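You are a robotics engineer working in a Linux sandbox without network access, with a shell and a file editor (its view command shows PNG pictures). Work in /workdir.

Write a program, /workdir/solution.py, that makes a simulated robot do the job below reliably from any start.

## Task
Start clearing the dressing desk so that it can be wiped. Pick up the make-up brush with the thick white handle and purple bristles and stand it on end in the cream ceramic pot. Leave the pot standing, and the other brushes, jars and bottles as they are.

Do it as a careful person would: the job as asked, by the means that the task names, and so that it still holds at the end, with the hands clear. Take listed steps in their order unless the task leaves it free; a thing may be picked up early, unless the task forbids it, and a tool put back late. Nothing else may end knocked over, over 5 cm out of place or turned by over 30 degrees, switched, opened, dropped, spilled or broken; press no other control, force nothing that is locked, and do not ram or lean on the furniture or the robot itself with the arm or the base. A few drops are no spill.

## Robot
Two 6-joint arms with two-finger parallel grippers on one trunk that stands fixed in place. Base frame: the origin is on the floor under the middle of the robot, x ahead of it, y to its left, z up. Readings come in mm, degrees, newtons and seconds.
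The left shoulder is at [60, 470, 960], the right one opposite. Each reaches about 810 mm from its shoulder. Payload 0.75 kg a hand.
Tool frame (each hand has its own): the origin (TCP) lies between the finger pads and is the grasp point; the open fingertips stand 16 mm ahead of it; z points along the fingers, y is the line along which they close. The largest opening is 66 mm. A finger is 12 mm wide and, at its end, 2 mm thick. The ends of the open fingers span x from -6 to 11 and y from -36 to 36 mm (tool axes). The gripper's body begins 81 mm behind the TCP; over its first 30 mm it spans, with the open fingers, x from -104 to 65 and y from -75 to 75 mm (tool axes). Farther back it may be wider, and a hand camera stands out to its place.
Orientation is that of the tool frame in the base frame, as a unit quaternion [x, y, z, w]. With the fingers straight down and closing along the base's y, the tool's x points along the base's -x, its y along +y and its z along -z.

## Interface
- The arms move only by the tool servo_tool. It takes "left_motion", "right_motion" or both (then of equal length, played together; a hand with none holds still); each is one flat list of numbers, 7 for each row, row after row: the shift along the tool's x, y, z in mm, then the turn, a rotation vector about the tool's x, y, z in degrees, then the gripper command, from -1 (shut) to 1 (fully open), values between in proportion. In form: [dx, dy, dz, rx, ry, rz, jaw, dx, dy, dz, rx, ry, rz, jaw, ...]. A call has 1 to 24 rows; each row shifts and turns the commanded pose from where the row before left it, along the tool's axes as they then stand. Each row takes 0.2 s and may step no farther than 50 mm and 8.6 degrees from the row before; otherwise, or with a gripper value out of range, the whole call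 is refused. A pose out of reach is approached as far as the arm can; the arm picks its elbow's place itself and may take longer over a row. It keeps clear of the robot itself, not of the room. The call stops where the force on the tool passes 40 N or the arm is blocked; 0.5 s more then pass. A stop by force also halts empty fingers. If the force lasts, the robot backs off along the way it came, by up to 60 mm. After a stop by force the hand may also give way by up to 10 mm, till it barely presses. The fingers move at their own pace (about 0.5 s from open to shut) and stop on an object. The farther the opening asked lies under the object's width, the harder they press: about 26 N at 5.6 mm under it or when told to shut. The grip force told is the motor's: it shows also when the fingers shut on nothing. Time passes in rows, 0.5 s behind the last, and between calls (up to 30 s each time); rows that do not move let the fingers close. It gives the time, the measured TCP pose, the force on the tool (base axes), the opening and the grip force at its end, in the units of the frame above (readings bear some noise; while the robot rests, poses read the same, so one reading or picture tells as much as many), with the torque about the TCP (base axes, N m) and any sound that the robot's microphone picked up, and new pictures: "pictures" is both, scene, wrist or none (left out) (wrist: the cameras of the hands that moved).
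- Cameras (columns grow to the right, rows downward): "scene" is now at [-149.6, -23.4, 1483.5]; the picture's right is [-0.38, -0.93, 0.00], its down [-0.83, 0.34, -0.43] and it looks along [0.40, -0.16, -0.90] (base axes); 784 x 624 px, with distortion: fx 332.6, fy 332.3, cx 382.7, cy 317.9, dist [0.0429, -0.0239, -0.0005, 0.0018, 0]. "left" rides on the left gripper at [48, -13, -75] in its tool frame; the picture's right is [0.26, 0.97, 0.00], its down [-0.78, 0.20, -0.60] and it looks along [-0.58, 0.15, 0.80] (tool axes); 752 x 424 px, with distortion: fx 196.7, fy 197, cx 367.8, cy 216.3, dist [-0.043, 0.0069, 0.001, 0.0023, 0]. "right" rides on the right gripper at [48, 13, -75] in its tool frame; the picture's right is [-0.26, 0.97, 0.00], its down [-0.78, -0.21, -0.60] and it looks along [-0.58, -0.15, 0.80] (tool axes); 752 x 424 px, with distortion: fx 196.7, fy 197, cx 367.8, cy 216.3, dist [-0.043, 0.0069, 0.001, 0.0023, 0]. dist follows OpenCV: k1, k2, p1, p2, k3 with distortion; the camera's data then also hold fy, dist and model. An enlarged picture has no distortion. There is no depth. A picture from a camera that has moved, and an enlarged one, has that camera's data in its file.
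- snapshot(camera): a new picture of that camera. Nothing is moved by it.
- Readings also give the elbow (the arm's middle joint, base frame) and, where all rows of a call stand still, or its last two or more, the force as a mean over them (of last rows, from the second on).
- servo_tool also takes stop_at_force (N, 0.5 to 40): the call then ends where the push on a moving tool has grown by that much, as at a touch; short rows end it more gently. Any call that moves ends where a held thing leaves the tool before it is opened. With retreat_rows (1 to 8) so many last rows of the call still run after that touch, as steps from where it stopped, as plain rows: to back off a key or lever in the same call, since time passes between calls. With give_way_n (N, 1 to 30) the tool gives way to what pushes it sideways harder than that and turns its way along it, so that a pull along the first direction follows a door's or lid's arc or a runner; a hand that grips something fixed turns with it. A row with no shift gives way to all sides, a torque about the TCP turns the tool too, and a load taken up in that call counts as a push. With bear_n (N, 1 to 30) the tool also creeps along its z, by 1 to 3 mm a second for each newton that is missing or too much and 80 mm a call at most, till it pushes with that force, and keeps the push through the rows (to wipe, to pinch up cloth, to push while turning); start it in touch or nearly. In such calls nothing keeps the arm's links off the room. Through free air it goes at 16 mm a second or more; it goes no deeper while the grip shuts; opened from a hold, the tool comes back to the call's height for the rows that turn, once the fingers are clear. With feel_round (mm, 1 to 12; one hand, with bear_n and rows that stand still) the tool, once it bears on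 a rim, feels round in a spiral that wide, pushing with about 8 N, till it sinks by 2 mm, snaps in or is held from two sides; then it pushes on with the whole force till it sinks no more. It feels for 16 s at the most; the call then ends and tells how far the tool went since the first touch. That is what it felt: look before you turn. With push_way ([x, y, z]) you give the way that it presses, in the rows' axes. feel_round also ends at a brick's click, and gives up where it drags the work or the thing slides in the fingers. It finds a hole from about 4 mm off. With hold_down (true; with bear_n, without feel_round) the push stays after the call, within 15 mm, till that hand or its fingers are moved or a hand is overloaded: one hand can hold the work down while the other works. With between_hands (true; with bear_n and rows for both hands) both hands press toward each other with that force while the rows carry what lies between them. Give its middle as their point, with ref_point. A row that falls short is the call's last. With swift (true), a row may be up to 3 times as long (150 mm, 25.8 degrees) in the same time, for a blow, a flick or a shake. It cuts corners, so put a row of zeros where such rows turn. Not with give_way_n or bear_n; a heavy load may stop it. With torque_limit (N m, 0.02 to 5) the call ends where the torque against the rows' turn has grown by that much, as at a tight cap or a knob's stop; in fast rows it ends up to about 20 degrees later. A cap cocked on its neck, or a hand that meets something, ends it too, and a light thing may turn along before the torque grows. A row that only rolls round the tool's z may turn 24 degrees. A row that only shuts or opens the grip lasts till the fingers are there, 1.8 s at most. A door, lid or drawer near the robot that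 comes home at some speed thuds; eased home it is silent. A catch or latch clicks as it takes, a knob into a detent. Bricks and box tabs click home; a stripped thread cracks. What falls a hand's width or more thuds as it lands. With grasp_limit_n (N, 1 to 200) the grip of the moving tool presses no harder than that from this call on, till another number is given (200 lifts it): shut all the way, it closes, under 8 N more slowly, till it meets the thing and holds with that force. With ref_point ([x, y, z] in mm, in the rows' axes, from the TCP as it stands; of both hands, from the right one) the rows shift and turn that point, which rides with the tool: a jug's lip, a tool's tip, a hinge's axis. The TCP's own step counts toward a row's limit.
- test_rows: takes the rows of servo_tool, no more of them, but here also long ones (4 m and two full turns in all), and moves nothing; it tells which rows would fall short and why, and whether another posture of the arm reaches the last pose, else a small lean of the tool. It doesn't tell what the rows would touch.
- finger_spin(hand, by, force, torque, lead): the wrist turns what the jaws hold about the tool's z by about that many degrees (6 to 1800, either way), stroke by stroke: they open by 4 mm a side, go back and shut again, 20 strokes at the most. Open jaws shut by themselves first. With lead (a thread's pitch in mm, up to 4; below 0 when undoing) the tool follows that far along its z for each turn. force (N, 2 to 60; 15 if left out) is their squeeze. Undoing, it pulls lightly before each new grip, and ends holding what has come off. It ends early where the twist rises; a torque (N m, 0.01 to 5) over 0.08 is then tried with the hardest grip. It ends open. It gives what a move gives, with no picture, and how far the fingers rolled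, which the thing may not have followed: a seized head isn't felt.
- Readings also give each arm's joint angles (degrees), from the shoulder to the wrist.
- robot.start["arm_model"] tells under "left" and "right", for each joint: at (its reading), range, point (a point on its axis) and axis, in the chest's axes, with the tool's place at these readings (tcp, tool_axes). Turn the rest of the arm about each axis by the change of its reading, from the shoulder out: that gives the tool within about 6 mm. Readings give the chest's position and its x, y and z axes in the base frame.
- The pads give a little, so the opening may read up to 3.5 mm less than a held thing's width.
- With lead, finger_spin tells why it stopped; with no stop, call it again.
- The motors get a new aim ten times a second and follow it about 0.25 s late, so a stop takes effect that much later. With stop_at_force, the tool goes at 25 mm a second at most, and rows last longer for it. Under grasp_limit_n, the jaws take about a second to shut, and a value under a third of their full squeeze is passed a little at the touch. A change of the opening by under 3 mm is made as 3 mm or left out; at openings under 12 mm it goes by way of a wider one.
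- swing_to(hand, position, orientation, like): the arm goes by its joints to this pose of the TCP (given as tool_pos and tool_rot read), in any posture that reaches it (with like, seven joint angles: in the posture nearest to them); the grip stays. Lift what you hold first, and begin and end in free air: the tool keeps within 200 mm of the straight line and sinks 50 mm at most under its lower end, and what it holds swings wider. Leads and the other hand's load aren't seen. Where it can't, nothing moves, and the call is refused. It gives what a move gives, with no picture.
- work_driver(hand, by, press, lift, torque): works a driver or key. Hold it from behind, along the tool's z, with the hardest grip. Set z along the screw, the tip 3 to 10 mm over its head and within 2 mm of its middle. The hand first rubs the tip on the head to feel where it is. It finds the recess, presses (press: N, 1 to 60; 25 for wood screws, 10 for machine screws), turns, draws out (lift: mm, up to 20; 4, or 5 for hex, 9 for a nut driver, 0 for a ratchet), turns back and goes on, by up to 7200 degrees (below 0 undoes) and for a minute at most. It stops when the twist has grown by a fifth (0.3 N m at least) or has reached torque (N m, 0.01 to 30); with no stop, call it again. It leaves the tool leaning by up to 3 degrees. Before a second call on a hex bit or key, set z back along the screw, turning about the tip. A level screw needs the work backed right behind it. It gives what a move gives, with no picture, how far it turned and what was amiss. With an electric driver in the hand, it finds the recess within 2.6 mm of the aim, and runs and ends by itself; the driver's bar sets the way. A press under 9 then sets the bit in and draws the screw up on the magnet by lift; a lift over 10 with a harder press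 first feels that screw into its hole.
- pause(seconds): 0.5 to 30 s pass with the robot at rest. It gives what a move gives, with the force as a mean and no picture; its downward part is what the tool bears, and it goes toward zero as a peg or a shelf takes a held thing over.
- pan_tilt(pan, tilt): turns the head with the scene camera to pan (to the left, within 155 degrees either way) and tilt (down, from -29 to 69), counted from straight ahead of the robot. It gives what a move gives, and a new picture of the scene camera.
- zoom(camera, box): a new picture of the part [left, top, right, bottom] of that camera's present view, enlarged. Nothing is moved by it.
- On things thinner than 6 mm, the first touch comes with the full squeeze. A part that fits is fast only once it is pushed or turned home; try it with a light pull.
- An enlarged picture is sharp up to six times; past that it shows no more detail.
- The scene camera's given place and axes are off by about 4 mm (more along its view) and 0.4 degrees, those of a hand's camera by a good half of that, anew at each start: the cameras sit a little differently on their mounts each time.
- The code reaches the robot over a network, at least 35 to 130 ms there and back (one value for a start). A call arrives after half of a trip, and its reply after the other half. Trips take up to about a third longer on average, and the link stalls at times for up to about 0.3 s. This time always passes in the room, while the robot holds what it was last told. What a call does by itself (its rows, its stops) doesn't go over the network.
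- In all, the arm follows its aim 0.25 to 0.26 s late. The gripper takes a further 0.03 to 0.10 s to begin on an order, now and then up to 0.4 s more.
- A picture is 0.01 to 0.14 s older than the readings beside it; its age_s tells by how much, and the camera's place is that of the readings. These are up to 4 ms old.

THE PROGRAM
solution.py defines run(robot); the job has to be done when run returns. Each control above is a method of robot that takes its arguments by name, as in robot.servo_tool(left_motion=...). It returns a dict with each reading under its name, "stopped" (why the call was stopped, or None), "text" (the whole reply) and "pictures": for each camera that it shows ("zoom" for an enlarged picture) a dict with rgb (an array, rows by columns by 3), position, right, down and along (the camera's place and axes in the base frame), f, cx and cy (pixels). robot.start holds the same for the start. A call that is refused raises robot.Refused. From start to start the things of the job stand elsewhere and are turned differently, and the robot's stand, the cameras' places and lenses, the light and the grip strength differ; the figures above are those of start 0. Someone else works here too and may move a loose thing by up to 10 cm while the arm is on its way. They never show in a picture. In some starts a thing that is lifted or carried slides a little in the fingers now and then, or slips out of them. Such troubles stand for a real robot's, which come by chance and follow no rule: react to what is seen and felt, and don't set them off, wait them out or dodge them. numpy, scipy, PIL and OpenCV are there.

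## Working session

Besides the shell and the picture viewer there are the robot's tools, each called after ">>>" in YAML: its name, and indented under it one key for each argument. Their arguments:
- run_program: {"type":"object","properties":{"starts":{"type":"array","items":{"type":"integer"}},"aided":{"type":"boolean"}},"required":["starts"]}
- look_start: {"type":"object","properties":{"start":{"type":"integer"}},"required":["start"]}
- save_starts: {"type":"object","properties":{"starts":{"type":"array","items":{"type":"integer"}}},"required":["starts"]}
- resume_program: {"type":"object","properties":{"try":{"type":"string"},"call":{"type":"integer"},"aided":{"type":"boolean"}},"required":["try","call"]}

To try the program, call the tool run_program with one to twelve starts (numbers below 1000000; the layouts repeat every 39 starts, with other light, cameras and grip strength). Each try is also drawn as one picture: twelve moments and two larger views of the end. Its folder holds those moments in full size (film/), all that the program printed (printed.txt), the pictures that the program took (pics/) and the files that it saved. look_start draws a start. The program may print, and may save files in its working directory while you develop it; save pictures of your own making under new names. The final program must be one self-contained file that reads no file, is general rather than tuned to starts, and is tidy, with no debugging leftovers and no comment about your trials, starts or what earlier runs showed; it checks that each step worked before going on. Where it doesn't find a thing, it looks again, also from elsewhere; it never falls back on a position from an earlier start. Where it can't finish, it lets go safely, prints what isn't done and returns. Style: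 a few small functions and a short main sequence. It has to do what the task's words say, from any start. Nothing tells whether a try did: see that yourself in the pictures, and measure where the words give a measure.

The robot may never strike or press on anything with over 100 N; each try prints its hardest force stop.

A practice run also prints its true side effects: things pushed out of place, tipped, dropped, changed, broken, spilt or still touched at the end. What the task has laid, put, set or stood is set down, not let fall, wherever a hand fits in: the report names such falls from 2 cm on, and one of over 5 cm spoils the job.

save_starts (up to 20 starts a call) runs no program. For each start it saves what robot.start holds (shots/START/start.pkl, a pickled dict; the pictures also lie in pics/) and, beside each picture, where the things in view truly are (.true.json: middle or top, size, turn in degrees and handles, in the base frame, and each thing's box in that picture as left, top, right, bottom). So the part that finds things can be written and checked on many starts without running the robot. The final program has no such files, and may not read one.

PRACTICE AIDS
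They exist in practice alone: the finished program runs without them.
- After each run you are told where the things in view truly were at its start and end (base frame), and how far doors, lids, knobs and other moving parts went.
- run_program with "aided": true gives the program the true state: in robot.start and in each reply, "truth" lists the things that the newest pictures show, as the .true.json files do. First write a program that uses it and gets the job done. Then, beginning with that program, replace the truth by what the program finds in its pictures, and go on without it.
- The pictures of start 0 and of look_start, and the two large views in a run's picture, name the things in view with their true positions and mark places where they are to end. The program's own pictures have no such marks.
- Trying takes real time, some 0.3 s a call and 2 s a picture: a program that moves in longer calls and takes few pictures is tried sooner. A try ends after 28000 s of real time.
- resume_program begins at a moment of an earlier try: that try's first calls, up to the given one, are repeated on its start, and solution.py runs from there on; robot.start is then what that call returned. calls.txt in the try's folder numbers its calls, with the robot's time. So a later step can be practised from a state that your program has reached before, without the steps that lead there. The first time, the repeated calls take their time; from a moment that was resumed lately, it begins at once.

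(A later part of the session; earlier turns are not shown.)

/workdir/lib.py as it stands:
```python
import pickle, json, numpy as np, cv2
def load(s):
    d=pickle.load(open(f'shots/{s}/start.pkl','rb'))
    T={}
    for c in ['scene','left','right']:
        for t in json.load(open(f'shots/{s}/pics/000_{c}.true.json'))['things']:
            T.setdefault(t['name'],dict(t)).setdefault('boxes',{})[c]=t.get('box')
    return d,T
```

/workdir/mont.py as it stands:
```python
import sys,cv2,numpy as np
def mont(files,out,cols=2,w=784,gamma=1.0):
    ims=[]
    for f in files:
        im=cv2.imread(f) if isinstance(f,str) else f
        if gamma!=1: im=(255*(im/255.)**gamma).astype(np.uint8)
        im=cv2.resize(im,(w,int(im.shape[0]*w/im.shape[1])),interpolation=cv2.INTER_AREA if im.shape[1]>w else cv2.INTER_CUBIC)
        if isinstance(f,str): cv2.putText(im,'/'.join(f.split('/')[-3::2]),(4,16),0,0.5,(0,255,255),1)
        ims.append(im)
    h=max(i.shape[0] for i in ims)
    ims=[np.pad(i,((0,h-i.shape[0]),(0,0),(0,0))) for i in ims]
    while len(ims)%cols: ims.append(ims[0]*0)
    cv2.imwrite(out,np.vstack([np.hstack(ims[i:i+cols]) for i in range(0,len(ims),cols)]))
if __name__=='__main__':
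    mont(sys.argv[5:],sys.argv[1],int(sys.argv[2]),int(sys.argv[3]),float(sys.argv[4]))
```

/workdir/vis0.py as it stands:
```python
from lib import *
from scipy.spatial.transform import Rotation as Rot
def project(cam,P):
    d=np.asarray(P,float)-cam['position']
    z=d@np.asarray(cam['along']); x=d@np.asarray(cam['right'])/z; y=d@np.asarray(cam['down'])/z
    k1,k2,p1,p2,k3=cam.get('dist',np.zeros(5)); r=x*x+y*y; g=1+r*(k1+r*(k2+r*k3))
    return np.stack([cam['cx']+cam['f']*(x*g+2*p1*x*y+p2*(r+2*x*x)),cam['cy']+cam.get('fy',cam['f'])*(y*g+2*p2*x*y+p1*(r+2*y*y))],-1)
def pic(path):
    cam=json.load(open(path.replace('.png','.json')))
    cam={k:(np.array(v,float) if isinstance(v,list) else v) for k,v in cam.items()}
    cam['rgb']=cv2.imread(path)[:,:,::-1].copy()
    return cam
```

```bash
cd /workdir; cat > geo.py <<'E'
from vis0 import *
from mont import mont
ims=[]
for f in ['runs/005_start2/pics/002_left.png','runs/004_start1/pics/005_left.png']:
    c=pic(f); im=(255*(c['rgb']/255.)**0.5).astype(np.uint8)[140:400,230:490]
    im=cv2.resize(im,None,fx=3,fy=3,interpolation=cv2.INTER_CUBIC)[:,:,::-1].copy()
    for u in range(240,490,20): cv2.line(im,((u-230)*3+1,0),((u-230)*3+1,8),(0,255,255)); cv2.putText(im,str(u),((u-230)*3-12,20),0,0.4,(0,255,255))
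    for v in range(160,400,20): cv2.line(im,(0,(v-140)*3+1),(8,(v-140)*3+1),(0,255,255)); cv2.putText(im,str(v),(10,(v-140)*3+5),0,0.4,(0,255,255))
    ims.append(im)
mont(ims,'pics/a.png',2,780)
E
python3 geo.py
```

```text
(no output)
```

View /workdir/pics/a.png

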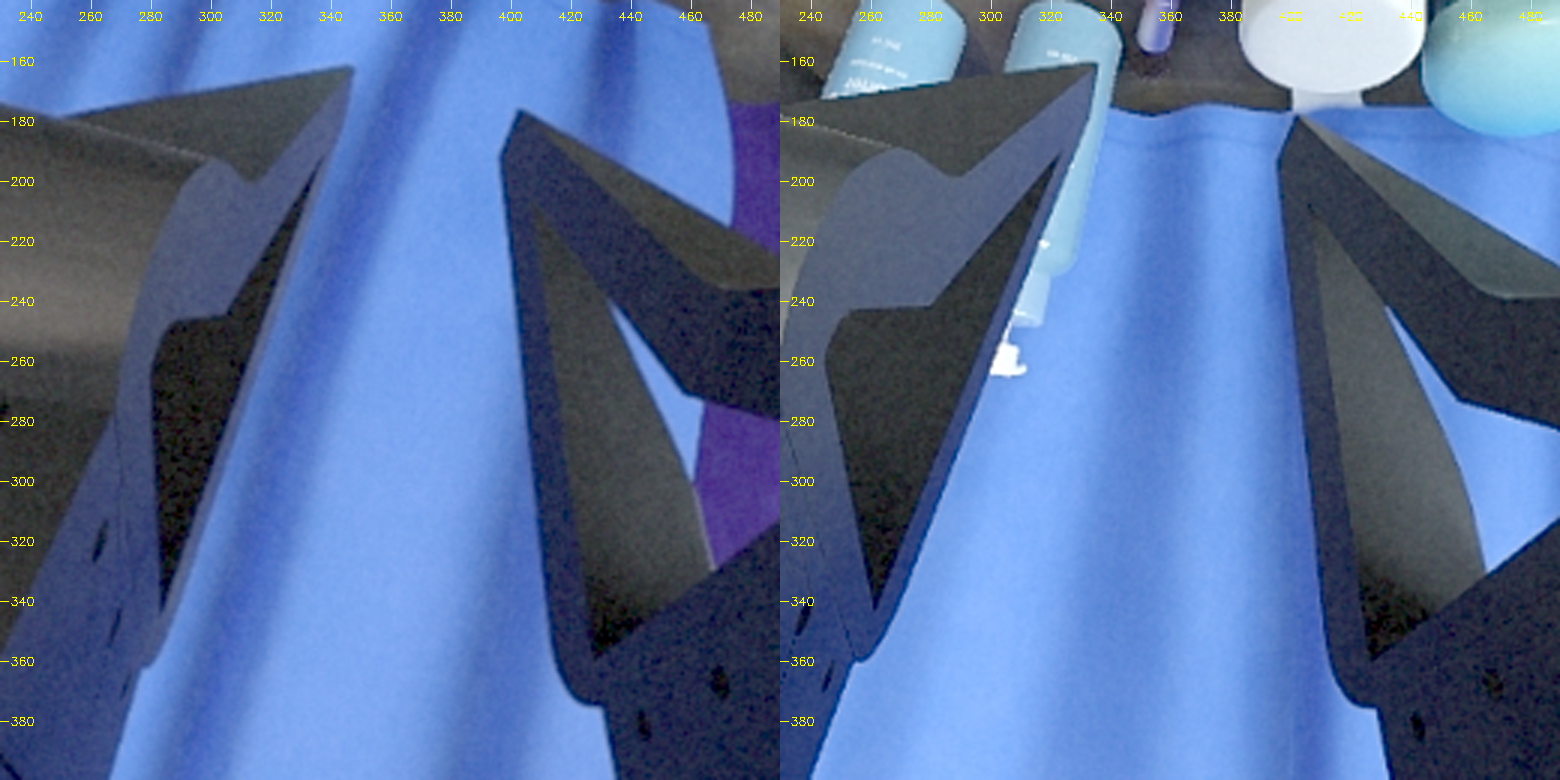

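```bash
cd /workdir; cat > geo2.py <<'E'
from vis0 import *
from scipy.optimize import least_squares
np.set_printoptions(suppress=True,precision=2,linewidth=200)
L=pickle.load(open('runs/005_start2/log.pkl','rb'))
obs=[('runs/005_start2/pics/002_left.png',L[1][3],L[1][4],28.1,
   dict(A=[(347.5,162),(403,176.5)],B=[(345.5,176),(396.5,192)],N=[(277,363),(430,374)],back=[[(330,217),(300,305),(286,346)],[(401,240),(407.5,300),(412,345)]],top=[[(300,170),(256,177.5)],[(440,197),(470,213.5)]]))]
c=pic('runs/004_start1/pics/005_left.png')
# tool pose from the camera's mounting
c0=pic(obs[0][0]); R0=Rot.from_quat(obs[0][2]); M=lambda c:np.c_[c['right'],c['down'],c['along']]
Mt=R0.inv().as_matrix()@M(c0); pt=R0.inv().apply(c0['position']-obs[0][1]); print(pt)
def toolcam(c,off): return dict(c,position=pt+off,right=Mt[:,0],down=Mt[:,1],along=Mt[:,2])
O=[(28.1,obs[0][4]),(33.9,dict(A=[(335.5,161),(402,177.5)],B=[(333.5,175),(395.5,193)],N=[(254,360),(428,375.5)],back=[[(318,213),(290,280),(266,343)],[(398.5,240),(404,300),(409,345)]],top=[[(290,167.5),(250,173)],[(440,200),(480,223)]]))]
def res(x):
    A,B,N,C,D=x[0:3],x[3:6],x[6:9],np.r_[x[9:11],-30],np.r_[x[11:13],-15]
    offs=[x[13:16],x[16:19]]; r=[]
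    for (w,o),off in zip(O,offs):
        cam=toolcam(c0,off)
        for i,sg in enumerate((-1,1)):
            P=lambda p:project(cam,np.array([p[0],sg*(w/2+p[1]),p[2]]))
            for k,p in zip('ABN',(A,B,N)): r+=list(P(p)-o[k][i])
            for k,(p,q) in (('back',(B,C)),('top',(A+[0,1.5,0],D))):
                a,b=P(p),P(q); n=np.array([b[1]-a[1],a[0]-b[0]]); n/=np.linalg.norm(n)
                r+=[(u-a)@n for u in np.array(o[k][i])]
        r+=list(off/4)
    r+=[(A[2]-16)*2,(B[2]-16)*2,A[1]*2,B[1]*2,(D[0]-20)/3]
    return r
s=least_squares(res,[7,0,16,0,0,16,-20,0,-45,-18,0,20,10]+[0]*6)
print(s.x,np.abs(s.fun).max()); print(s.fun)
E
python3 geo2.py
```

```text
[ 48.3  -12.33 -75.16]
[ 12.17   0.09  15.92   3.78  -0.11  16.09 -13.77   7.18 -58.49 -15.32   4.96  18.51  14.24   0.77  -1.42  -0.24   1.89   1.82  -0.45] 2.0196675048164536
[ 0.19  0.36 -0.65  1.73  0.53 -1.14 -0.89  0.19  0.67  0.23 -0.29 -0.16 -0.46  0.3  -2.02  0.32  1.49 -0.46  0.44  0.73 -0.46  0.16  0.19 -0.36 -0.06 -0.69  0.32 -0.9   1.74 -0.49 -0.39 -0.08 -1.18
 -0.06  0.54 -0.07 -0.63  0.17 -0.06 -1.56 -0.61  0.19 -1.24 -1.05 -0.04 -0.37  0.2   0.47  0.45 -0.11 -0.15  0.19  0.18 -0.22 -0.5 ]
```

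```bash
cd /workdir; cat > vision.py <<'E'
import cv2
import numpy as np
from scipy.spatial.transform import Rotation as Rot

UP = np.array([0.0, 0.0, 1.0])
DESK = 750.0
HANDLE, FERRULE, LENGTH = 97.0, 130.0, 161.0
FOOT_RADIUS, NECK_RADIUS = 5.8, 6.8
POT_RADIUS, POT_WALL, POT_HEIGHT, POT_FLOOR = 39.0, 3.5, 95.0, 5.0
RNG = np.random.default_rng(0)


def unit(v):
    return v / np.linalg.norm(v, axis=-1, keepdims=True)


class View:
    """A picture with its camera; looks up colour features where points of the room appear."""

    def __init__(self, picture, shift=0.0):
        self.picture = picture
        self.eye = np.asarray(picture["position"]) + shift
        self.axes = np.array([picture[k] for k in ("right", "down", "along")])
        rgb = cv2.GaussianBlur(picture["rgb"].astype(np.float32) / 255, (0, 0), 0.8)
        r, g, b = cv2.split(rgb)
        low, high = rgb.min(2), rgb.max(2)
        self.bright = high
        self.white = low - 0.5 * (high - low)
        self.purple = ((r + b) / 2 - g) / (rgb.mean(2) + 0.1)
        self.warm = (r - b) / (rgb.mean(2) + 0.1)

    def pixels(self, points):
        cam = self.picture
        x, y, z = np.moveaxis((points - self.eye) @ self.axes.T, -1, 0)
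        x, y = x / np.maximum(z, 1), y / np.maximum(z, 1)
        k1, k2, p1, p2, k3 = cam.get("dist", np.zeros(5))
        rr = x * x + y * y
        gain = 1 + rr * (k1 + rr * (k2 + rr * k3))
        u = x * gain + 2 * p1 * x * y + p2 * (rr + 2 * x * x)
        v = y * gain + 2 * p2 * x * y + p1 * (rr + 2 * y * y)
        return cam["cx"] + cam["f"] * u, cam["cy"] + cam.get("fy", cam["f"]) * v

    def read(self, feature, points):
        u, v = (a.astype(np.float32) for a in self.pixels(points))
        return cv2.remap(feature, u, v, cv2.INTER_LINEAR, borderMode=cv2.BORDER_REPLICATE)


def best_fit(score, guesses, step):
    """Climb from the best guess; score(guesses, slack) probes edges slack mm to either side."""
    values = np.concatenate([score(part, 2.5) for part in np.array_split(guesses, len(guesses) // 4000 + 1)])
    best, spread = guesses[values.argmax()], np.diag(np.square(step))
    for slack in np.geomspace(2.5, 1.0, 12):
        tries = RNG.multivariate_normal(best, spread, 400, check_valid="ignore")
        elite = tries[np.argsort(score(tries, slack))[-30:]]
        spread = (elite - best).T @ (elite - best) / len(elite) * 0.8 + spread * 0.2
        best = elite.mean(0)
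    return best, float(score(best[None], 1.8)[0])


def brush_score(view, poses, slack):
    """How well white handle, purple ferrule and dark head show at poses (neck point, direction)."""
    axis = unit(poses[:, None, 3:])
    foot = poses[:, None, :3] - HANDLE * axis
    side = unit(np.cross(axis, foot - view.eye))
    front = np.cross(axis, side)

    def read(feature, along, across=0.0, out=0.0):
        along, across, out = (np.asarray(a, float).reshape(-1, 1) for a in (along, across, out))
        return view.read(feature, foot + along * axis + across * side + out * front)

    along = np.linspace(5, HANDLE - 4, 12)
    radius = np.interp(along, [0, HANDLE], [FOOT_RADIUS, NECK_RADIUS])
    flanks = sum(np.tanh(4 * (read(view.white, along, sign * (radius - slack))
                              - read(view.white, along, sign * (radius + slack)))) for sign in (1, -1))
    facing = (unit(view.eye - foot) * axis).sum(2, keepdims=True)
    end = foot + np.tanh(4 * facing) * 0.7 * FOOT_RADIUS * front + np.array([[-2], [0], [2]]) * side
    tip = np.tanh(4 * (view.read(view.white, end + 1.5 * slack * axis) - view.read(view.white, end - 1.5 * slack * axis)))
    band = [-3, 0, 3]
    neck = np.tanh(4 * (read(view.white, HANDLE - slack, band, 6) - read(view.white, HANDLE + slack, band, 6)))
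    tint = read(view.purple, along[3:]).mean(1)
    ferrule = np.tanh(6 * (read(view.purple, np.linspace(HANDLE + 3, FERRULE - 8, 6), 0, 6) - tint[:, None]))
    core = np.tanh(3 * read(view.white, along))
    return (0.2 * flanks.mean(1) + 0.1 * tip.mean(1) + 0.12 * neck.mean(1) + 0.2 * ferrule.mean(1)
            + 0.18 * core.mean(1) - 2 * np.maximum(abs(tint) - 0.06, 0))


def track_brush(view, neck, axis, reach, turn):
    """Fit the brush near an expected pose, within about reach mm and turn degrees."""
    start = np.r_[neck, axis]
    spread = np.repeat([reach, np.radians(turn)], 3)

    def score(poses, slack):
        return brush_score(view, poses, slack) - 0.01 * (((poses - start) / spread) ** 2).sum(1)

    guesses = start + RNG.normal(size=(int(150 * reach + 1000), 6)) * spread * 0.7
    pose, _ = best_fit(score, guesses, np.minimum(spread, np.repeat([4, 0.06], 3)))
    return pose[:3], unit(pose[3:]), float(brush_score(view, pose[None], 1.8)[0])


def level_grid(x, y, z, step):
    xs, ys = np.meshgrid(np.arange(*x, step), np.arange(*y, step))
    return np.stack([xs, ys, np.full(xs.shape, z)], -1)


def search_brush(view, x, y):
    """Find the brush lying on the desk within the given ranges."""
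    grid = level_grid(x, y, DESK + NECK_RADIUS, 3.0)
    white = view.read(view.white, grid)
    ridge = cv2.morphologyEx(white, cv2.MORPH_TOPHAT, np.ones((7, 7)))
    middles = grid.reshape(-1, 3)[np.argsort(ridge.ravel())[-800:]]
    angles = np.radians(np.arange(0, 360, 5))
    axes = np.stack([np.cos(angles), np.sin(angles), 0 * angles], 1)
    necks = middles[:, None] + axes * HANDLE / 2
    guesses = np.concatenate([necks, np.broadcast_to(axes, necks.shape)], 2).reshape(-1, 6)
    pose, value = best_fit(lambda p, slack: brush_score(view, p, slack), guesses, [3, 3, 0, 0.04, 0.04, 0])
    return pose[:3], unit(pose[3:]), value


def pot_score(view, poses, slack):
    """How well the pot's rim and outline show at poses (middle of the rim, upward axis)."""
    top, axis = poses[:, None, :3], unit(poses[:, None, 3:])
    side = unit(np.cross(axis, top - view.eye))
    away = np.cross(side, axis)
    angles = np.radians(np.arange(0, 360, 10))[:, None]
    ring = np.cos(angles) * away + np.sin(angles) * side
    inside, crest, outside = (view.read(view.white, top + (POT_RADIUS + d) * ring)
                              for d in (-POT_WALL - slack, -POT_WALL / 2, slack))
    rim = np.tanh(6 * (crest - inside)) + np.tanh(6 * (crest - outside))
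    spine = top - np.linspace(5, 65, 6)[:, None] * axis
    gap = np.linalg.norm(np.cross(top - view.eye, axis), axis=2, keepdims=True)
    cosine = np.minimum(POT_RADIUS / gap, 1)
    outline = 0
    for sign in (1, -1):
        out = sign * side * np.sqrt(1 - cosine ** 2) - away * cosine
        outline += np.tanh(4 * (view.read(view.white, spine + (POT_RADIUS - slack) * out)
                                - view.read(view.white, spine + (POT_RADIUS + slack) * out)))
    cream = np.tanh(8 * view.read(view.warm, top + 0.7 * POT_RADIUS * ring[:, ::3]))
    return 0.3 * rim.mean(1) + 0.12 * outline.mean(1) + 0.16 * cream.mean(1)


def search_pot(view, x, y):
    """Find the middle of the rim of the pot standing on the desk within the given ranges."""
    grid = level_grid(x, y, DESK + POT_HEIGHT, 3.0)
    tops = grid[view.read(view.warm, grid) * view.read(view.bright, grid) > -0.02]
    guesses = np.c_[tops, np.broadcast_to(UP, tops.shape)]
    pose, value = best_fit(lambda p, slack: pot_score(view, p, slack), guesses, [3, 3, 0, 0, 0, 0])
    return pose[:3], value


def track_pot(view, top, reach):
    start = np.r_[top, UP]
    spread = np.array([reach, reach, 8, 0.08, 0.08, 1e-6])

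    def score(poses, slack):
        return pot_score(view, poses, slack) - 0.01 * (((poses - start) / spread) ** 2).sum(1)

    pose, _ = best_fit(score, start + RNG.normal(size=(8000, 6)) * spread * 0.7, [3, 3, 3, 0.04, 0.04, 0])
    return pose[:3], float(pot_score(view, pose[None], 1.8)[0])
E
cat > draw.py <<'E'
from vis0 import *
import vision as V
np.set_printoptions(suppress=True,precision=1,linewidth=200)
def draw(view,brush=None,pot=None,crop=None,k=2,text=''):
    im=(255*(view.picture['rgb']/255.)**0.7).astype(np.uint8)[:,:,::-1]
    im=cv2.resize(im,None,fx=k,fy=k,interpolation=cv2.INTER_CUBIC)
    px=lambda P:(np.stack(view.pixels(np.asarray(P)),-1)+0.5)*k-0.5
    allp=[]
    def dots(P,col):
        for q in px(P): cv2.circle(im,tuple(np.round(np.clip(q,-1e4,1e4)).astype(int)),1,col,-1); allp.append(q)
    if brush is not None:
        neck,ax=brush[:2]; foot=neck-V.HANDLE*ax; side=V.unit(np.cross(ax,foot-view.eye)); front=np.cross(ax,side)
        s=np.linspace(0,V.HANDLE,12); r=np.interp(s,[0,V.HANDLE],[V.FOOT_RADIUS,V.NECK_RADIUS])
        for sg in(1,-1): dots(foot+s[:,None]*ax+sg*r[:,None]*side,(0,0,255))
        a=np.linspace(-1.5,1.5,7)[:,None]
        for s0,col in((0,(0,255,0)),(V.HANDLE,(0,255,0)),(V.FERRULE,(0,255,255))): dots(foot+s0*ax+6.5*(np.sin(a)*side+np.cos(a)*front),col)
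        dots([foot+V.LENGTH*ax],(0,255,255))
    if pot is not None:
        a=np.radians(np.arange(0,360,10)); dots(pot+39*np.stack([np.cos(a),np.sin(a),0*a],1),(255,0,255))
    if crop and allp:
        c=np.clip((np.min(allp,0)+np.max(allp,0))/2,crop/2,np.array(im.shape[1::-1])-crop/2); im=cv2.getRectSubPix(im,(crop,crop),tuple(np.round(c)+.5))
    cv2.putText(im,text,(4,16),0,0.5,(0,255,255),1)
    return im
E
cat > t1.py <<'E'
from draw import *
from mont import mont
import time,glob
for f,s in [('runs/003_start0/pics/005_zoom.png',0),('runs/005_start2/pics/004_zoom.png',2)]:
    d,T=load(s); v=V.View(pic(f)); t=time.time()
    n,a,sc=V.search_brush(v,(170,640),(-330,330)); t1=time.time(); p,sp=V.search_pot(v,(170,640),(-330,330))
    print(n+a*(80.5-97)-T['blush brush']['centre'],np.degrees(np.arctan2(a[1],a[0])),sc,p-T['brush pot']['centre'],sp,t1-t,time.time()-t1)
ims=[]
b=np.array([0.9397,-0.342,0])
for run,s,fs in [('004_start1',1,['017','018','020','025','028','035']),('005_start2',2,['006','008','011','012'])]:
    d,T=load(s); c=np.array(T['blush brush']['centre'])
    for f in fs:
        v=V.View(pic(f'runs/{run}/pics/{f}_left.png')); t=time.time()
        res=[V.track_brush(v,c+16.5*b,b,15,6) for i in range(3)]
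        for n,a,sc in res: print(run,f,n-67*a-(c-50.5*b),np.degrees([np.arctan2(a[1],a[0]),np.arcsin(a[2])]),round(sc,2),end=' | ')
        print(round((time.time()-t)/3,2))
        ims.append(draw(v,res[0],crop=560,text=f))
mont(ims,'pics/a.png',5,380)
E
python3 t1.py
```

```text
[ 5.7 -0.9 -0.2] -19.418198011730368 0.7965251207351685 [ 4.3 -1.  47. ] 0.5775718688964844 0.35909461975097656 0.16712474822998047
[ 3.2 -2.5 -0.2] -18.942620741265934 0.8200647234916687 [ 2.4 -2.4 47. ] 0.8011156320571899 0.36786961555480957 0.13799405097961426
004_start1 017 [  1.9   3.3 -12.3] [-18.1  -1.9] 0.86 | 004_start1 017 [  1.9   3.3 -12.3] [-18.1  -1.9] 0.86 | 004_start1 017 [  1.9   3.3 -12.4] [-18.2  -1.9] 0.86 | 0.05
004_start1 018 [  2.5   2.7 -10.8] [-18.   -2.4] 0.83 | 004_start1 018 [  2.5   2.7 -10.6] [-18.   -2.5] 0.83 | 004_start1 018 [  2.5   2.7 -11. ] [-18.   -2.2] 0.83 | 0.05
004_start1 020 [ 2.3  2.8 -7.8] [-17.8  -2.1] 0.86 | 004_start1 020 [ 2.7  2.7 -6.1] [-18.   -4.1] 0.86 | 004_start1 020 [ 2.4  2.8 -7.1] [-17.8  -2.9] 0.86 | 0.05
004_start1 025 [ 1.8  3.2 -4.7] [-18.1  -4.8] 0.87 | 004_start1 025 [ 1.8  3.2 -4.7] [-18.2  -4.8] 0.87 | 004_start1 025 [ 1.7  3.1 -5.1] [-18.1  -4.3] 0.87 | 0.05
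004_start1 028 [ 2.5  3.2 -3.7] [-17.9  -4.7] 0.81 | 004_start1 028 [ 2.5  3.2 -3.7] [-17.9  -4.7] 0.81 | 004_start1 028 [ 2.5  3.2 -3.6] [-17.9  -4.8] 0.81 | 0.05
004_start1 035 [ 2.7  3.2 -2.8] [-17.6  -5.9] 0.79 | 004_start1 035 [ 2.7  3.2 -2.8] [-17.6  -5.9] 0.79 | 004_start1 035 [ 2.7  3.2 -2.9] [-17.6  -5.8] 0.79 | 0.05
005_start2 006 [ 1.8 -4.1 -5.4] [-22.2  -2.7] 0.85 | 005_start2 006 [ 1.8 -4.1 -5.3] [-22.1  -2.7] 0.85 | 005_start2 006 [ 1.7 -4.1 -5.2] [-22.2  -2.7] 0.85 | 0.05
005_start2 008 [ 0.2 -5.2 -1.3] [-22.5  -4. ] 0.87 | 005_start2 008 [ 0.3 -5.2 -1.4] [-22.5  -3.9] 0.87 | 005_start2 008 [ 0.3 -5.2 -1.1] [-22.6  -4.2] 0.87 | 0.05
005_start2 011 [-0.3 -5.  -0.7] [-22.7  -4. ] 0.76 | 005_start2 011 [-0.4 -5.  -0.7] [-22.7  -3.9] 0.76 | 005_start2 011 [-0.3 -5.  -0.5] [-22.7  -4.2] 0.76 | 0.05
005_start2 012 [-0.1 -5.6 -1.1] [-22.7  -3.6] 0.77 | 005_start2 012 [-0.1 -5.6 -1. ] [-22.7  -3.7] 0.76 | 005_start2 012 [-0.1 -5.6 -1.2] [-22.7  -3.5] 0.76 | 0.05
```

View /workdir/pics/a.png

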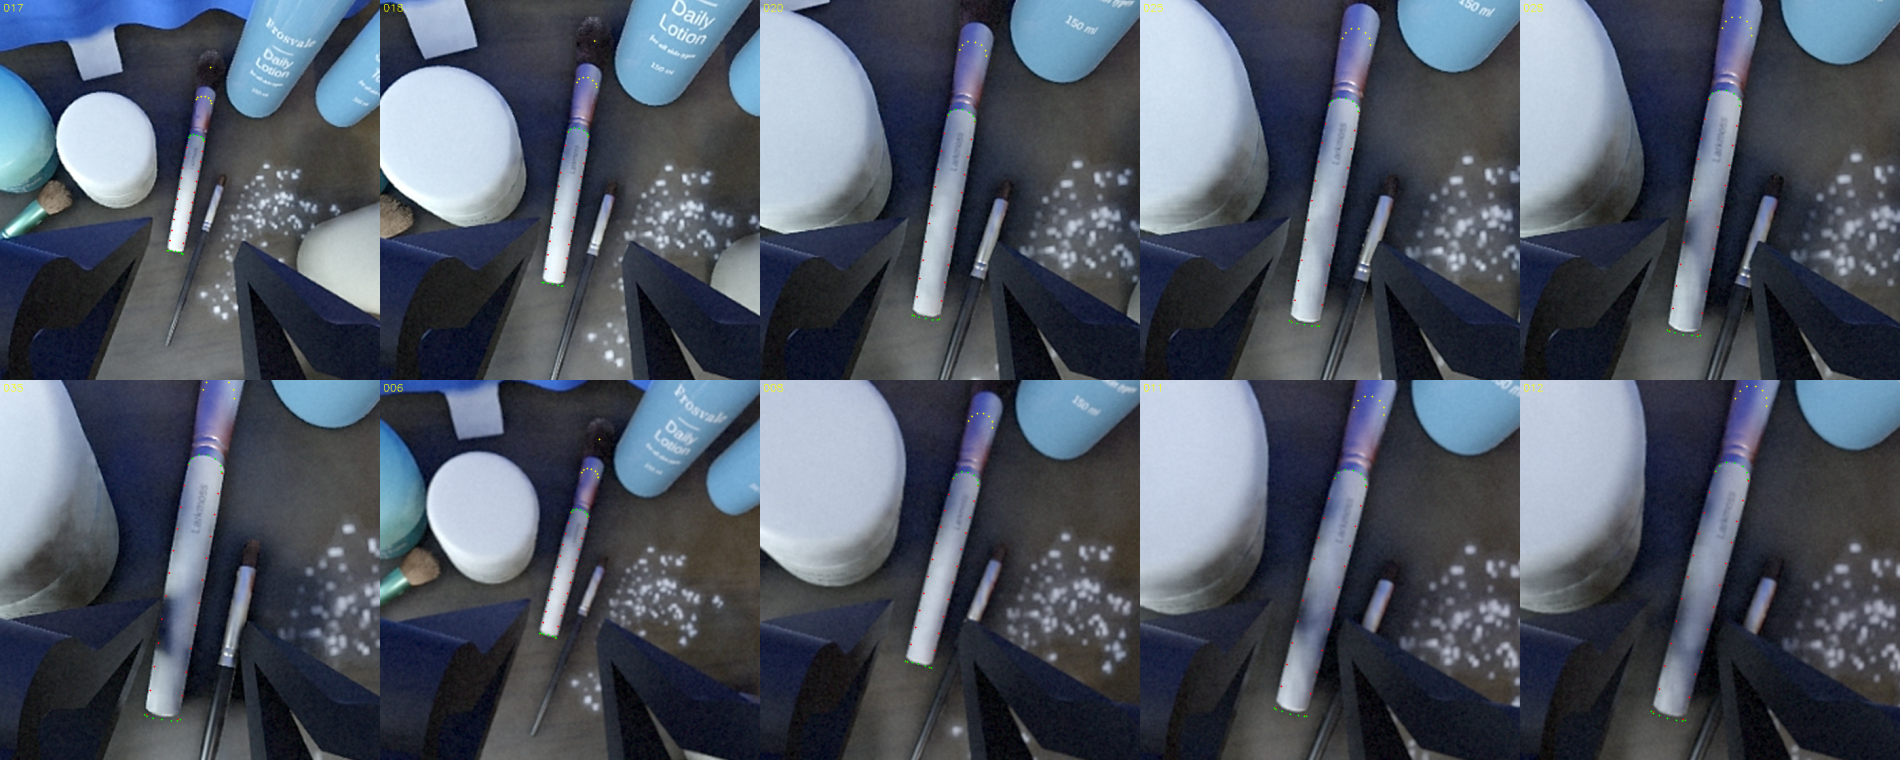

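```bash
cd /workdir; cat > t2.py <<'E'
from draw import *
b=np.array([0.9397,-0.342,0])
np.set_printoptions(precision=2)
views=[(V.View(pic(f)),np.array(load(s)[1]['blush brush']['centre'])) for f,s in [('runs/003_start0/pics/004_zoom.png',0),('runs/004_start1/pics/004_zoom.png',1)]]
for v,c in views:
    def sc(P,slack):
        out=[]
        for p in P:
            V.HANDLE,V.FOOT_RADIUS,V.NECK_RADIUS=p[6:]
            out.append(V.brush_score(v,p[None,:6],slack*.7)[0])
        return np.array(out)
    V.HANDLE=94
    n,a,s=V.search_brush(v,(170,640),(-330,330))
    for i in range(2):
        p,val=V.best_fit(sc,np.r_[n,a,94,5.8,6.8][None],[2,2,0,.02,.02,0,3,.5,.5]); print(p,val)
# width profile
v=V.View(pic('runs/005_start2/pics/017_zoom.png'))
v,c=views[1]
n,a=p[:3],V.unit(p[3:6]); side=V.unit(np.cross(a,n-v.eye))
for s in range(-2,136,6):
    t=np.arange(-12,12,.1); pr=v.read(v.bright,(n+(s-p[6])*a+t[:,None]*side)[None])[0]
    g=np.gradient(pr); print(s,round(t[g[:120].argmax()],1),round(t[120+g[120:].argmin()],1),end=' | ')
E
python3 t2.py
```

```text
[497.55  17.52 756.8    0.95  -0.33  -0.    91.67   6.51   7.04] 0.8921430110931396
[497.56  17.54 756.8    0.94  -0.32   0.    91.63   6.51   7.02] 0.8926688432693481
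[442.23 -88.06 757.02   0.96  -0.34   0.    89.81   6.39   6.6 ] 0.9099477529525757
[442.24 -88.   757.02   0.96  -0.34  -0.    89.77   6.37   6.62] 0.9102786183357239
-2 -4.7 5.1 | 4 -6.2 6.4 | 10 -6.1 6.5 | 16 -6.3 6.3 | 22 -6.6 6.6 | 28 -6.4 6.4 | 34 -6.5 6.5 | 40 -6.6 6.5 | 46 -6.7 6.7 | 52 -6.8 6.6 | 58 -6.8 6.6 | 64 -6.9 6.8 | 70 -6.9 6.7 | 76 -6.9 6.7 | 82 -6.8 6.6 | 88 -6.6 6.3 | 94 -4.2 4.2 | 100 -3.8 5.5 | 106 -7.2 6.6 | 112 -2.1 6.7 | 118 -7.1 6.9 | 124 -7.4 6.9 | 130 -7.3 6.7 | 
```

```bash
cd /workdir; cat > t3.py <<'E'
from draw import *
from mont import mont
np.set_printoptions(precision=2)
def edges(G,w):
    A,B,C,D=G[0:3],G[3:6],G[6:9],G[9:12]
    t=np.linspace(0.1,0.95,10)[:,None]; u=np.linspace(.25,.75,3)[:,None]
    P=np.r_[B+t*(C-B),A+u*(B-A),A+[0,1,0]+t*(D-A)]
    N=np.r_[[[-.6,-.8,0]]*10,[[0,-1,0.0]]*3,[[1,0,.3]]*10]
    P=P+[0,w/2,0]
    return np.r_[P,P*[1,-1,1]],np.r_[N,N*[1,-1,1]]
def fscore(view,p,R,w,G,offs,slack):
    P,N=edges(G,w); P=p+R.apply(P); N=R.apply(N)*slack*.6; o=R.apply(offs)[:,None]
    return np.tanh(5*abs(view.read(view.bright,P+N-o)-view.read(view.bright,P-N-o))).mean(1)
data=[]
for s in range(39):
    d,T=load(s)
    data.append((V.View(d['pictures']['left']),np.array(d['left_tool_pos']),Rot.from_quat(d['left_tool_rot']),66))
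G=np.array([11,0,16,2.7,0,16,-16.3,5,-30,17.5,14,-15.])
for it in range(4):
    offs=[];vals=[]
    for v,p,R,w in data:
        o,val=V.best_fit(lambda o,sl:fscore(v,p,R,w,G,o,sl)-0.001*(o**2).sum(1),V.RNG.normal(size=(3000,3))*2.5,[1,1,1]); offs.append(o); vals.append(val)
    offs=np.array(offs); m=np.median(offs,0); print('mean',m,'sd',offs.std(0),np.mean(vals),np.min(vals))
    offs-=m*[1,0,1]; G=G-np.tile(m*[1,0,1],4)
    def gs(Gs,sl): return np.array([np.mean([fscore(v,p,R,w,g,o[None],sl)[0] for (v,p,R,w),o in zip(data[it%2::2],offs[it%2::2])]) for g in Gs])
    from scipy.optimize import minimize
    free=[0,3,6,7,9,10]
    def f(x):
        g=G.copy(); g[free]=x; return -gs([g],1.2)[0]
    G[free]=minimize(f,G[free],method='Nelder-Mead',options=dict(maxfev=400,initial_simplex=np.r_[[G[free]],G[free]+np.eye(6)])).x
    print(G)
print(offs[[1,2]])
ims=[]
for (v,p,R,w),o in list(zip(data,offs))[:6]:
    im=draw(v,k=2); P,N=edges(G,w)
    for q in np.stack(v.pixels(p+R.apply(P-o)),1): cv2.circle(im,tuple(np.round(q*2+.5).astype(int)),1,(0,0,255),-1)
    ims.append(im[250:750,300:1000])
mont(ims,'pics/a.png',3,600)
E
python3 t3.py
```

```text
mean [ 2.42  0.65 -1.82] sd [1.87 1.59 2.03] 0.6047831161129497 0.4534062169593124
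[  8.87   0.    17.82  -1.16   0.    17.82 -17.86   4.81 -28.18  14.97  14.02 -13.18]
mean [-0.11  0.59 -0.15] sd [1.86 1.57 1.81] 0.6196930840276227 0.40312982888430743
[  8.89   0.    17.97  -1.     0.    17.97 -18.13   4.92 -28.03  15.16  13.92 -13.03]
mean [-0.02  0.66  0.07] sd [1.85 1.58 1.84] 0.6217608651234445 0.4533667787874599
[  9.02   0.    17.9   -1.29   0.    17.9  -18.44   5.14 -28.1   15.16  13.92 -13.1 ]
mean [0.01 0.53 0.13] sd [1.85 1.59 1.77] 0.6216399845038031 0.45553726636093483
[  8.94   0.    17.76  -1.1    0.    17.76 -20.23   5.93 -28.24  15.23  13.74 -13.24]
[[-0.63  2.15 -1.25]
 [-1.63 -2.46 -1.25]]
```

View /workdir/pics/a.png

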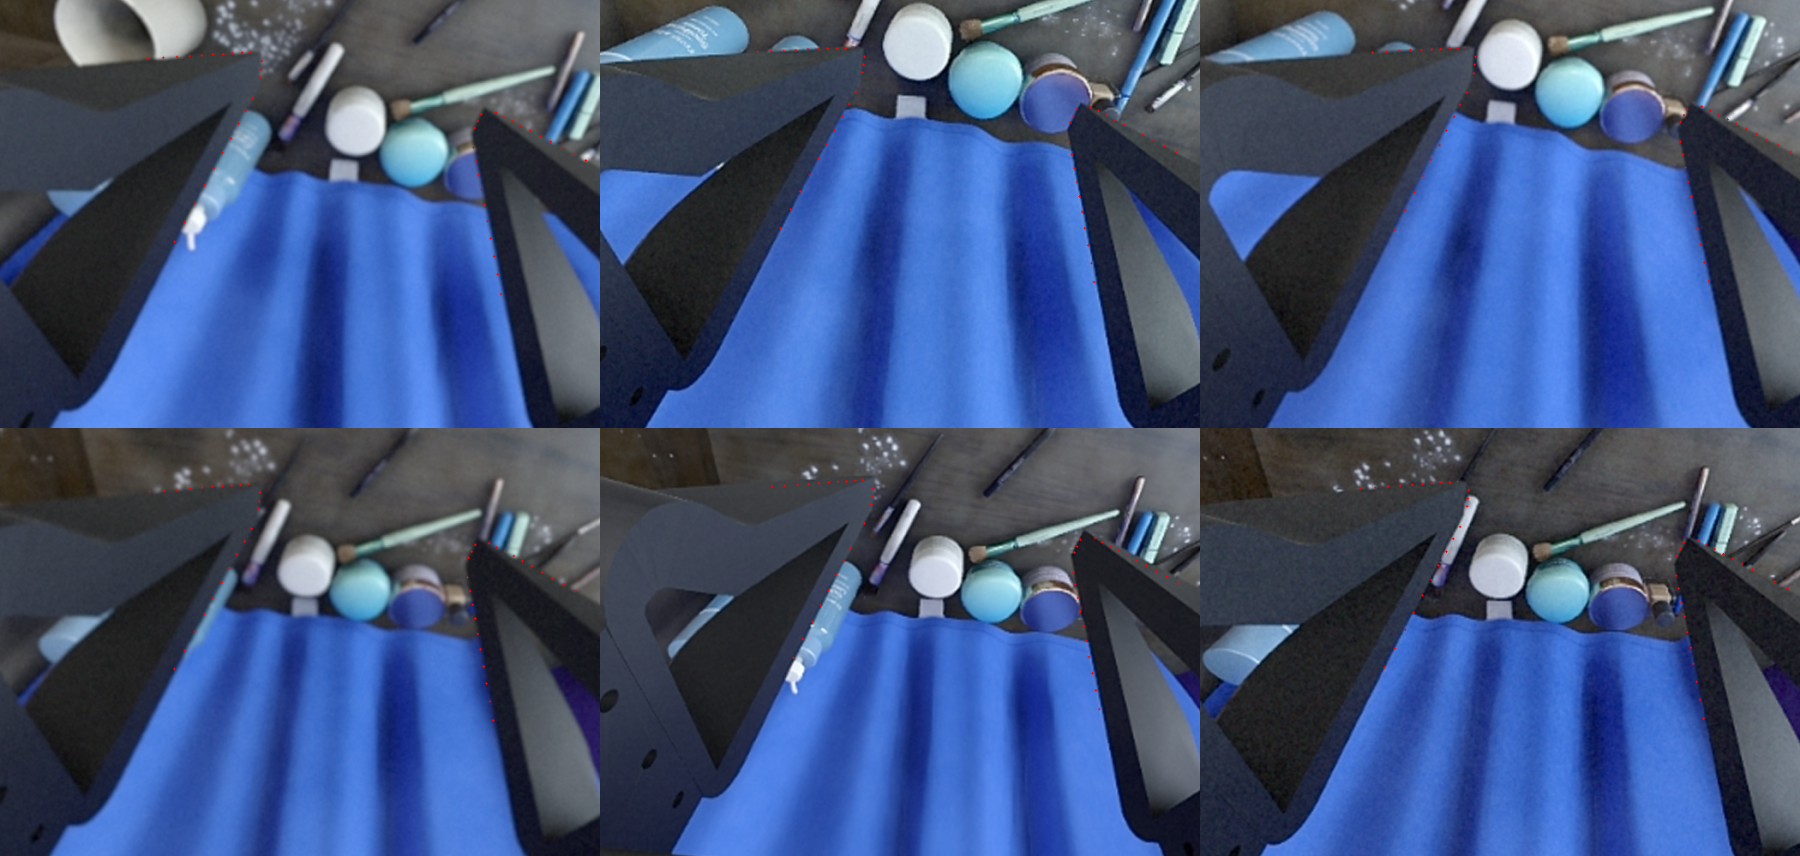

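```bash
cd /workdir; sed -i 's/^HANDLE, FERRULE, LENGTH = .*/HANDLE, FERRULE, LENGTH = 90.5, 128.0, 161.0/; s/^FOOT_RADIUS, NECK_RADIUS = .*/FOOT_RADIUS, NECK_RADIUS = 6.2, 6.7/' vision.py
cat > t1.py <<'E'
from draw import *
from mont import mont
import time,glob
b=np.array([0.9397,-0.342,0])
for run,s,fs,off in [('004_start1',1,['017','018','020','025','028','035'],[-.63,2.15,-1.25]),('005_start2',2,['006','008','011','012'],[-1.63,-2.46,-1.25])]:
    d,T=load(s); c=np.array(T['blush brush']['centre'])
    for f in fs:
        P=pic(f'runs/{run}/pics/{f}_left.png')
        Mt=np.array([[0.26,0.97,0],[-.78,.2,-.6],[-.577,.153,.803]]); R=np.array([P['right'],P['down'],P['along']]).T@Mt
        v=V.View(P,R@off); t=time.time()
        n,a,sc=V.track_brush(v,c+10*b,b,15,6)
        print(run,f,n-60*a-(c-50*b),np.degrees([np.arctan2(a[1],a[0]),np.arcsin(a[2])]),round(sc,2),'tool',R.T@(n-60*a-P['position'])+[48,-13,-75])
ims=[]
for f in ['014_left','016_left','022_left','031_left','025_right','026_right','030_right','032_right','036_right','037_right','040_right','041_right','044_right','048_right','050_right']:
    P=pic(f'runs/005_start2/pics/{f}.png'); sg=1 if 'left' in f else -1
    Mt=np.array([[0.26*sg,0.97,0],[-.78,.2*sg,-.6],[-.577,.153*sg,.803]]); R=np.array([P['right'],P['down'],P['along']]).T@Mt; p=P['position']-R@[48,-13*sg,-75]
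    v=V.View(P)
    if sg==1: a=R@[.84,0,.54]; n=p+R@[4,0,10]+60*a
    else:
        a=-R@[.8,0,.6]; n=p+R@[4,0,10]-18*a
        if f in('025_right','026_right'): a=np.array([.85,-.4,.34]); n=np.array([330,-20,920.])-10*a
    n,a,sc=V.track_brush(v,n,a,15,8)
    pot=None;sp=0
    if int(f[:3])>=36:
        pot,sp=V.track_pot(v,np.array([258,-97,845.]),25)
    print(f,'neck',R.T@(n-p),'axis',np.degrees(np.arctan2((R.T@a)[2]*sg,(R.T@a)[0]*sg)).round(1),(R.T@a)[1].round(2),round(sc,2),'foot',n-90.5*a,pot,round(sp,2))
    ims.append(draw(v,(n,a),pot,crop=560,text=f))
mont(ims,'pics/a.png',5,380)
E
python3 t1.py
```

```text
004_start1 017 [-0.4  2.5 -0.6] [-18.    0.5] 0.87 tool [-28.7  -2.1 131.6]
004_start1 018 [ 1.2  1.3 -2.4] [-17.6   0.6] 0.84 tool [-20.7  -7.2  73.7]
004_start1 020 [ 2.   1.1 -0.9] [-17.5  -0.3] 0.86 tool [-8.5 -2.1 32.8]
004_start1 025 [ 0.8  1.5 -0.6] [-17.7  -0. ] 0.86 tool [-4.9 -3.6 24.4]
004_start1 028 [1.4 1.7 0.3] [-17.5  -0.3] 0.8 tool [-2.3 -3.8 16.1]
004_start1 035 [2.6 1.2 0.1] [-17.4  -2.4] 0.78 tool [ 1.7 -8.4 10.5]
005_start2 006 [ 0.7 -0.4  3.4] [-21.7   0.1] 0.86 tool [-20.5   3.  113.4]
005_start2 008 [-0.3 -1.9  2.5] [-21.8   0.3] 0.87 tool [ 0.5  3.8 47.2]
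005_start2 011 [-1.4 -1.9  0.1] [-21.4   4.1] 0.76 tool [-1.8  1.8 16.7]
005_start2 012 [-0.3 -2.5  1.7] [-21.9   0.6] 0.75 tool [ 2.3  0.9 11. ]
014_left neck [54.8  2.2 43.6] axis 32.0 0.03 0.64 foot [359.  48. 758.] None 0
016_left neck [55.1  2.5 44.3] axis 34.0 0.03 0.75 foot [343.8  55.8 798.4] None 0
022_left neck [52.   1.2 48.5] axis 34.2 0.01 0.76 foot [243.8  18.4 879.7] None 0
031_left neck [52.   1.1 48.2] axis 33.5 0.0 0.74 foot [243.7  17.1 879. ] None 0
025_right neck [-13.   31.4 110.5] axis 31.2 0.04 0.74 foot [245.8  18.4 881. ] None 0
026_right neck [-2.  27.8 82.7] axis 30.9 0.05 0.76 foot [245.3  17.9 880.7] None 0
030_right neck [ 7.2  1.4 20.3] axis 37.8 0.05 0.78 foot [243.7  19.2 879.5] None 0
032_right neck [ 6.4  1.2 19.9] axis 37.1 0.07 0.81 foot [242.3  17.8 880.6] None 0
036_right neck [ 6.8  1.3 19.4] axis 36.8 0.08 0.88 foot [241.7  17.2 881.7] [264.1 -99.5 847.4] 0.72
037_right neck [ 4.6  0.9 18.5] axis 35.4 0.06 0.83 foot [209.7 -88.2 891.4] [261.5 -95.1 854.8] 0.61
040_right neck [ 4.4  0.9 19. ] axis 35.7 0.06 0.87 foot [260.  -98.3 871.5] [264.2 -98.7 850.6] 0.53
041_right neck [ 6.8 -0.4 21.2] axis 37.3 0.05 0.82 foot [274.6 -95.  814.4] [258.9 -94.3 852.9] 0.57
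044_right neck [ 5.9  1.3 13.6] axis 42.4 0.03 0.57 foot [266.1 -98.2 765.3] [263.7 -96.9 849.6] 0.65
048_right neck [ 6.6  1.1 13.1] axis 41.1 0.03 0.55 foot [267.6 -92.5 756.2] [263.1 -96.3 850.2] 0.52
050_right neck [-3.1  6.4 29.1] axis 41.8 -0.15 0.54 foot [230.9 -76.  774.3] [264.6 -95.6 850.9] 0.5
```

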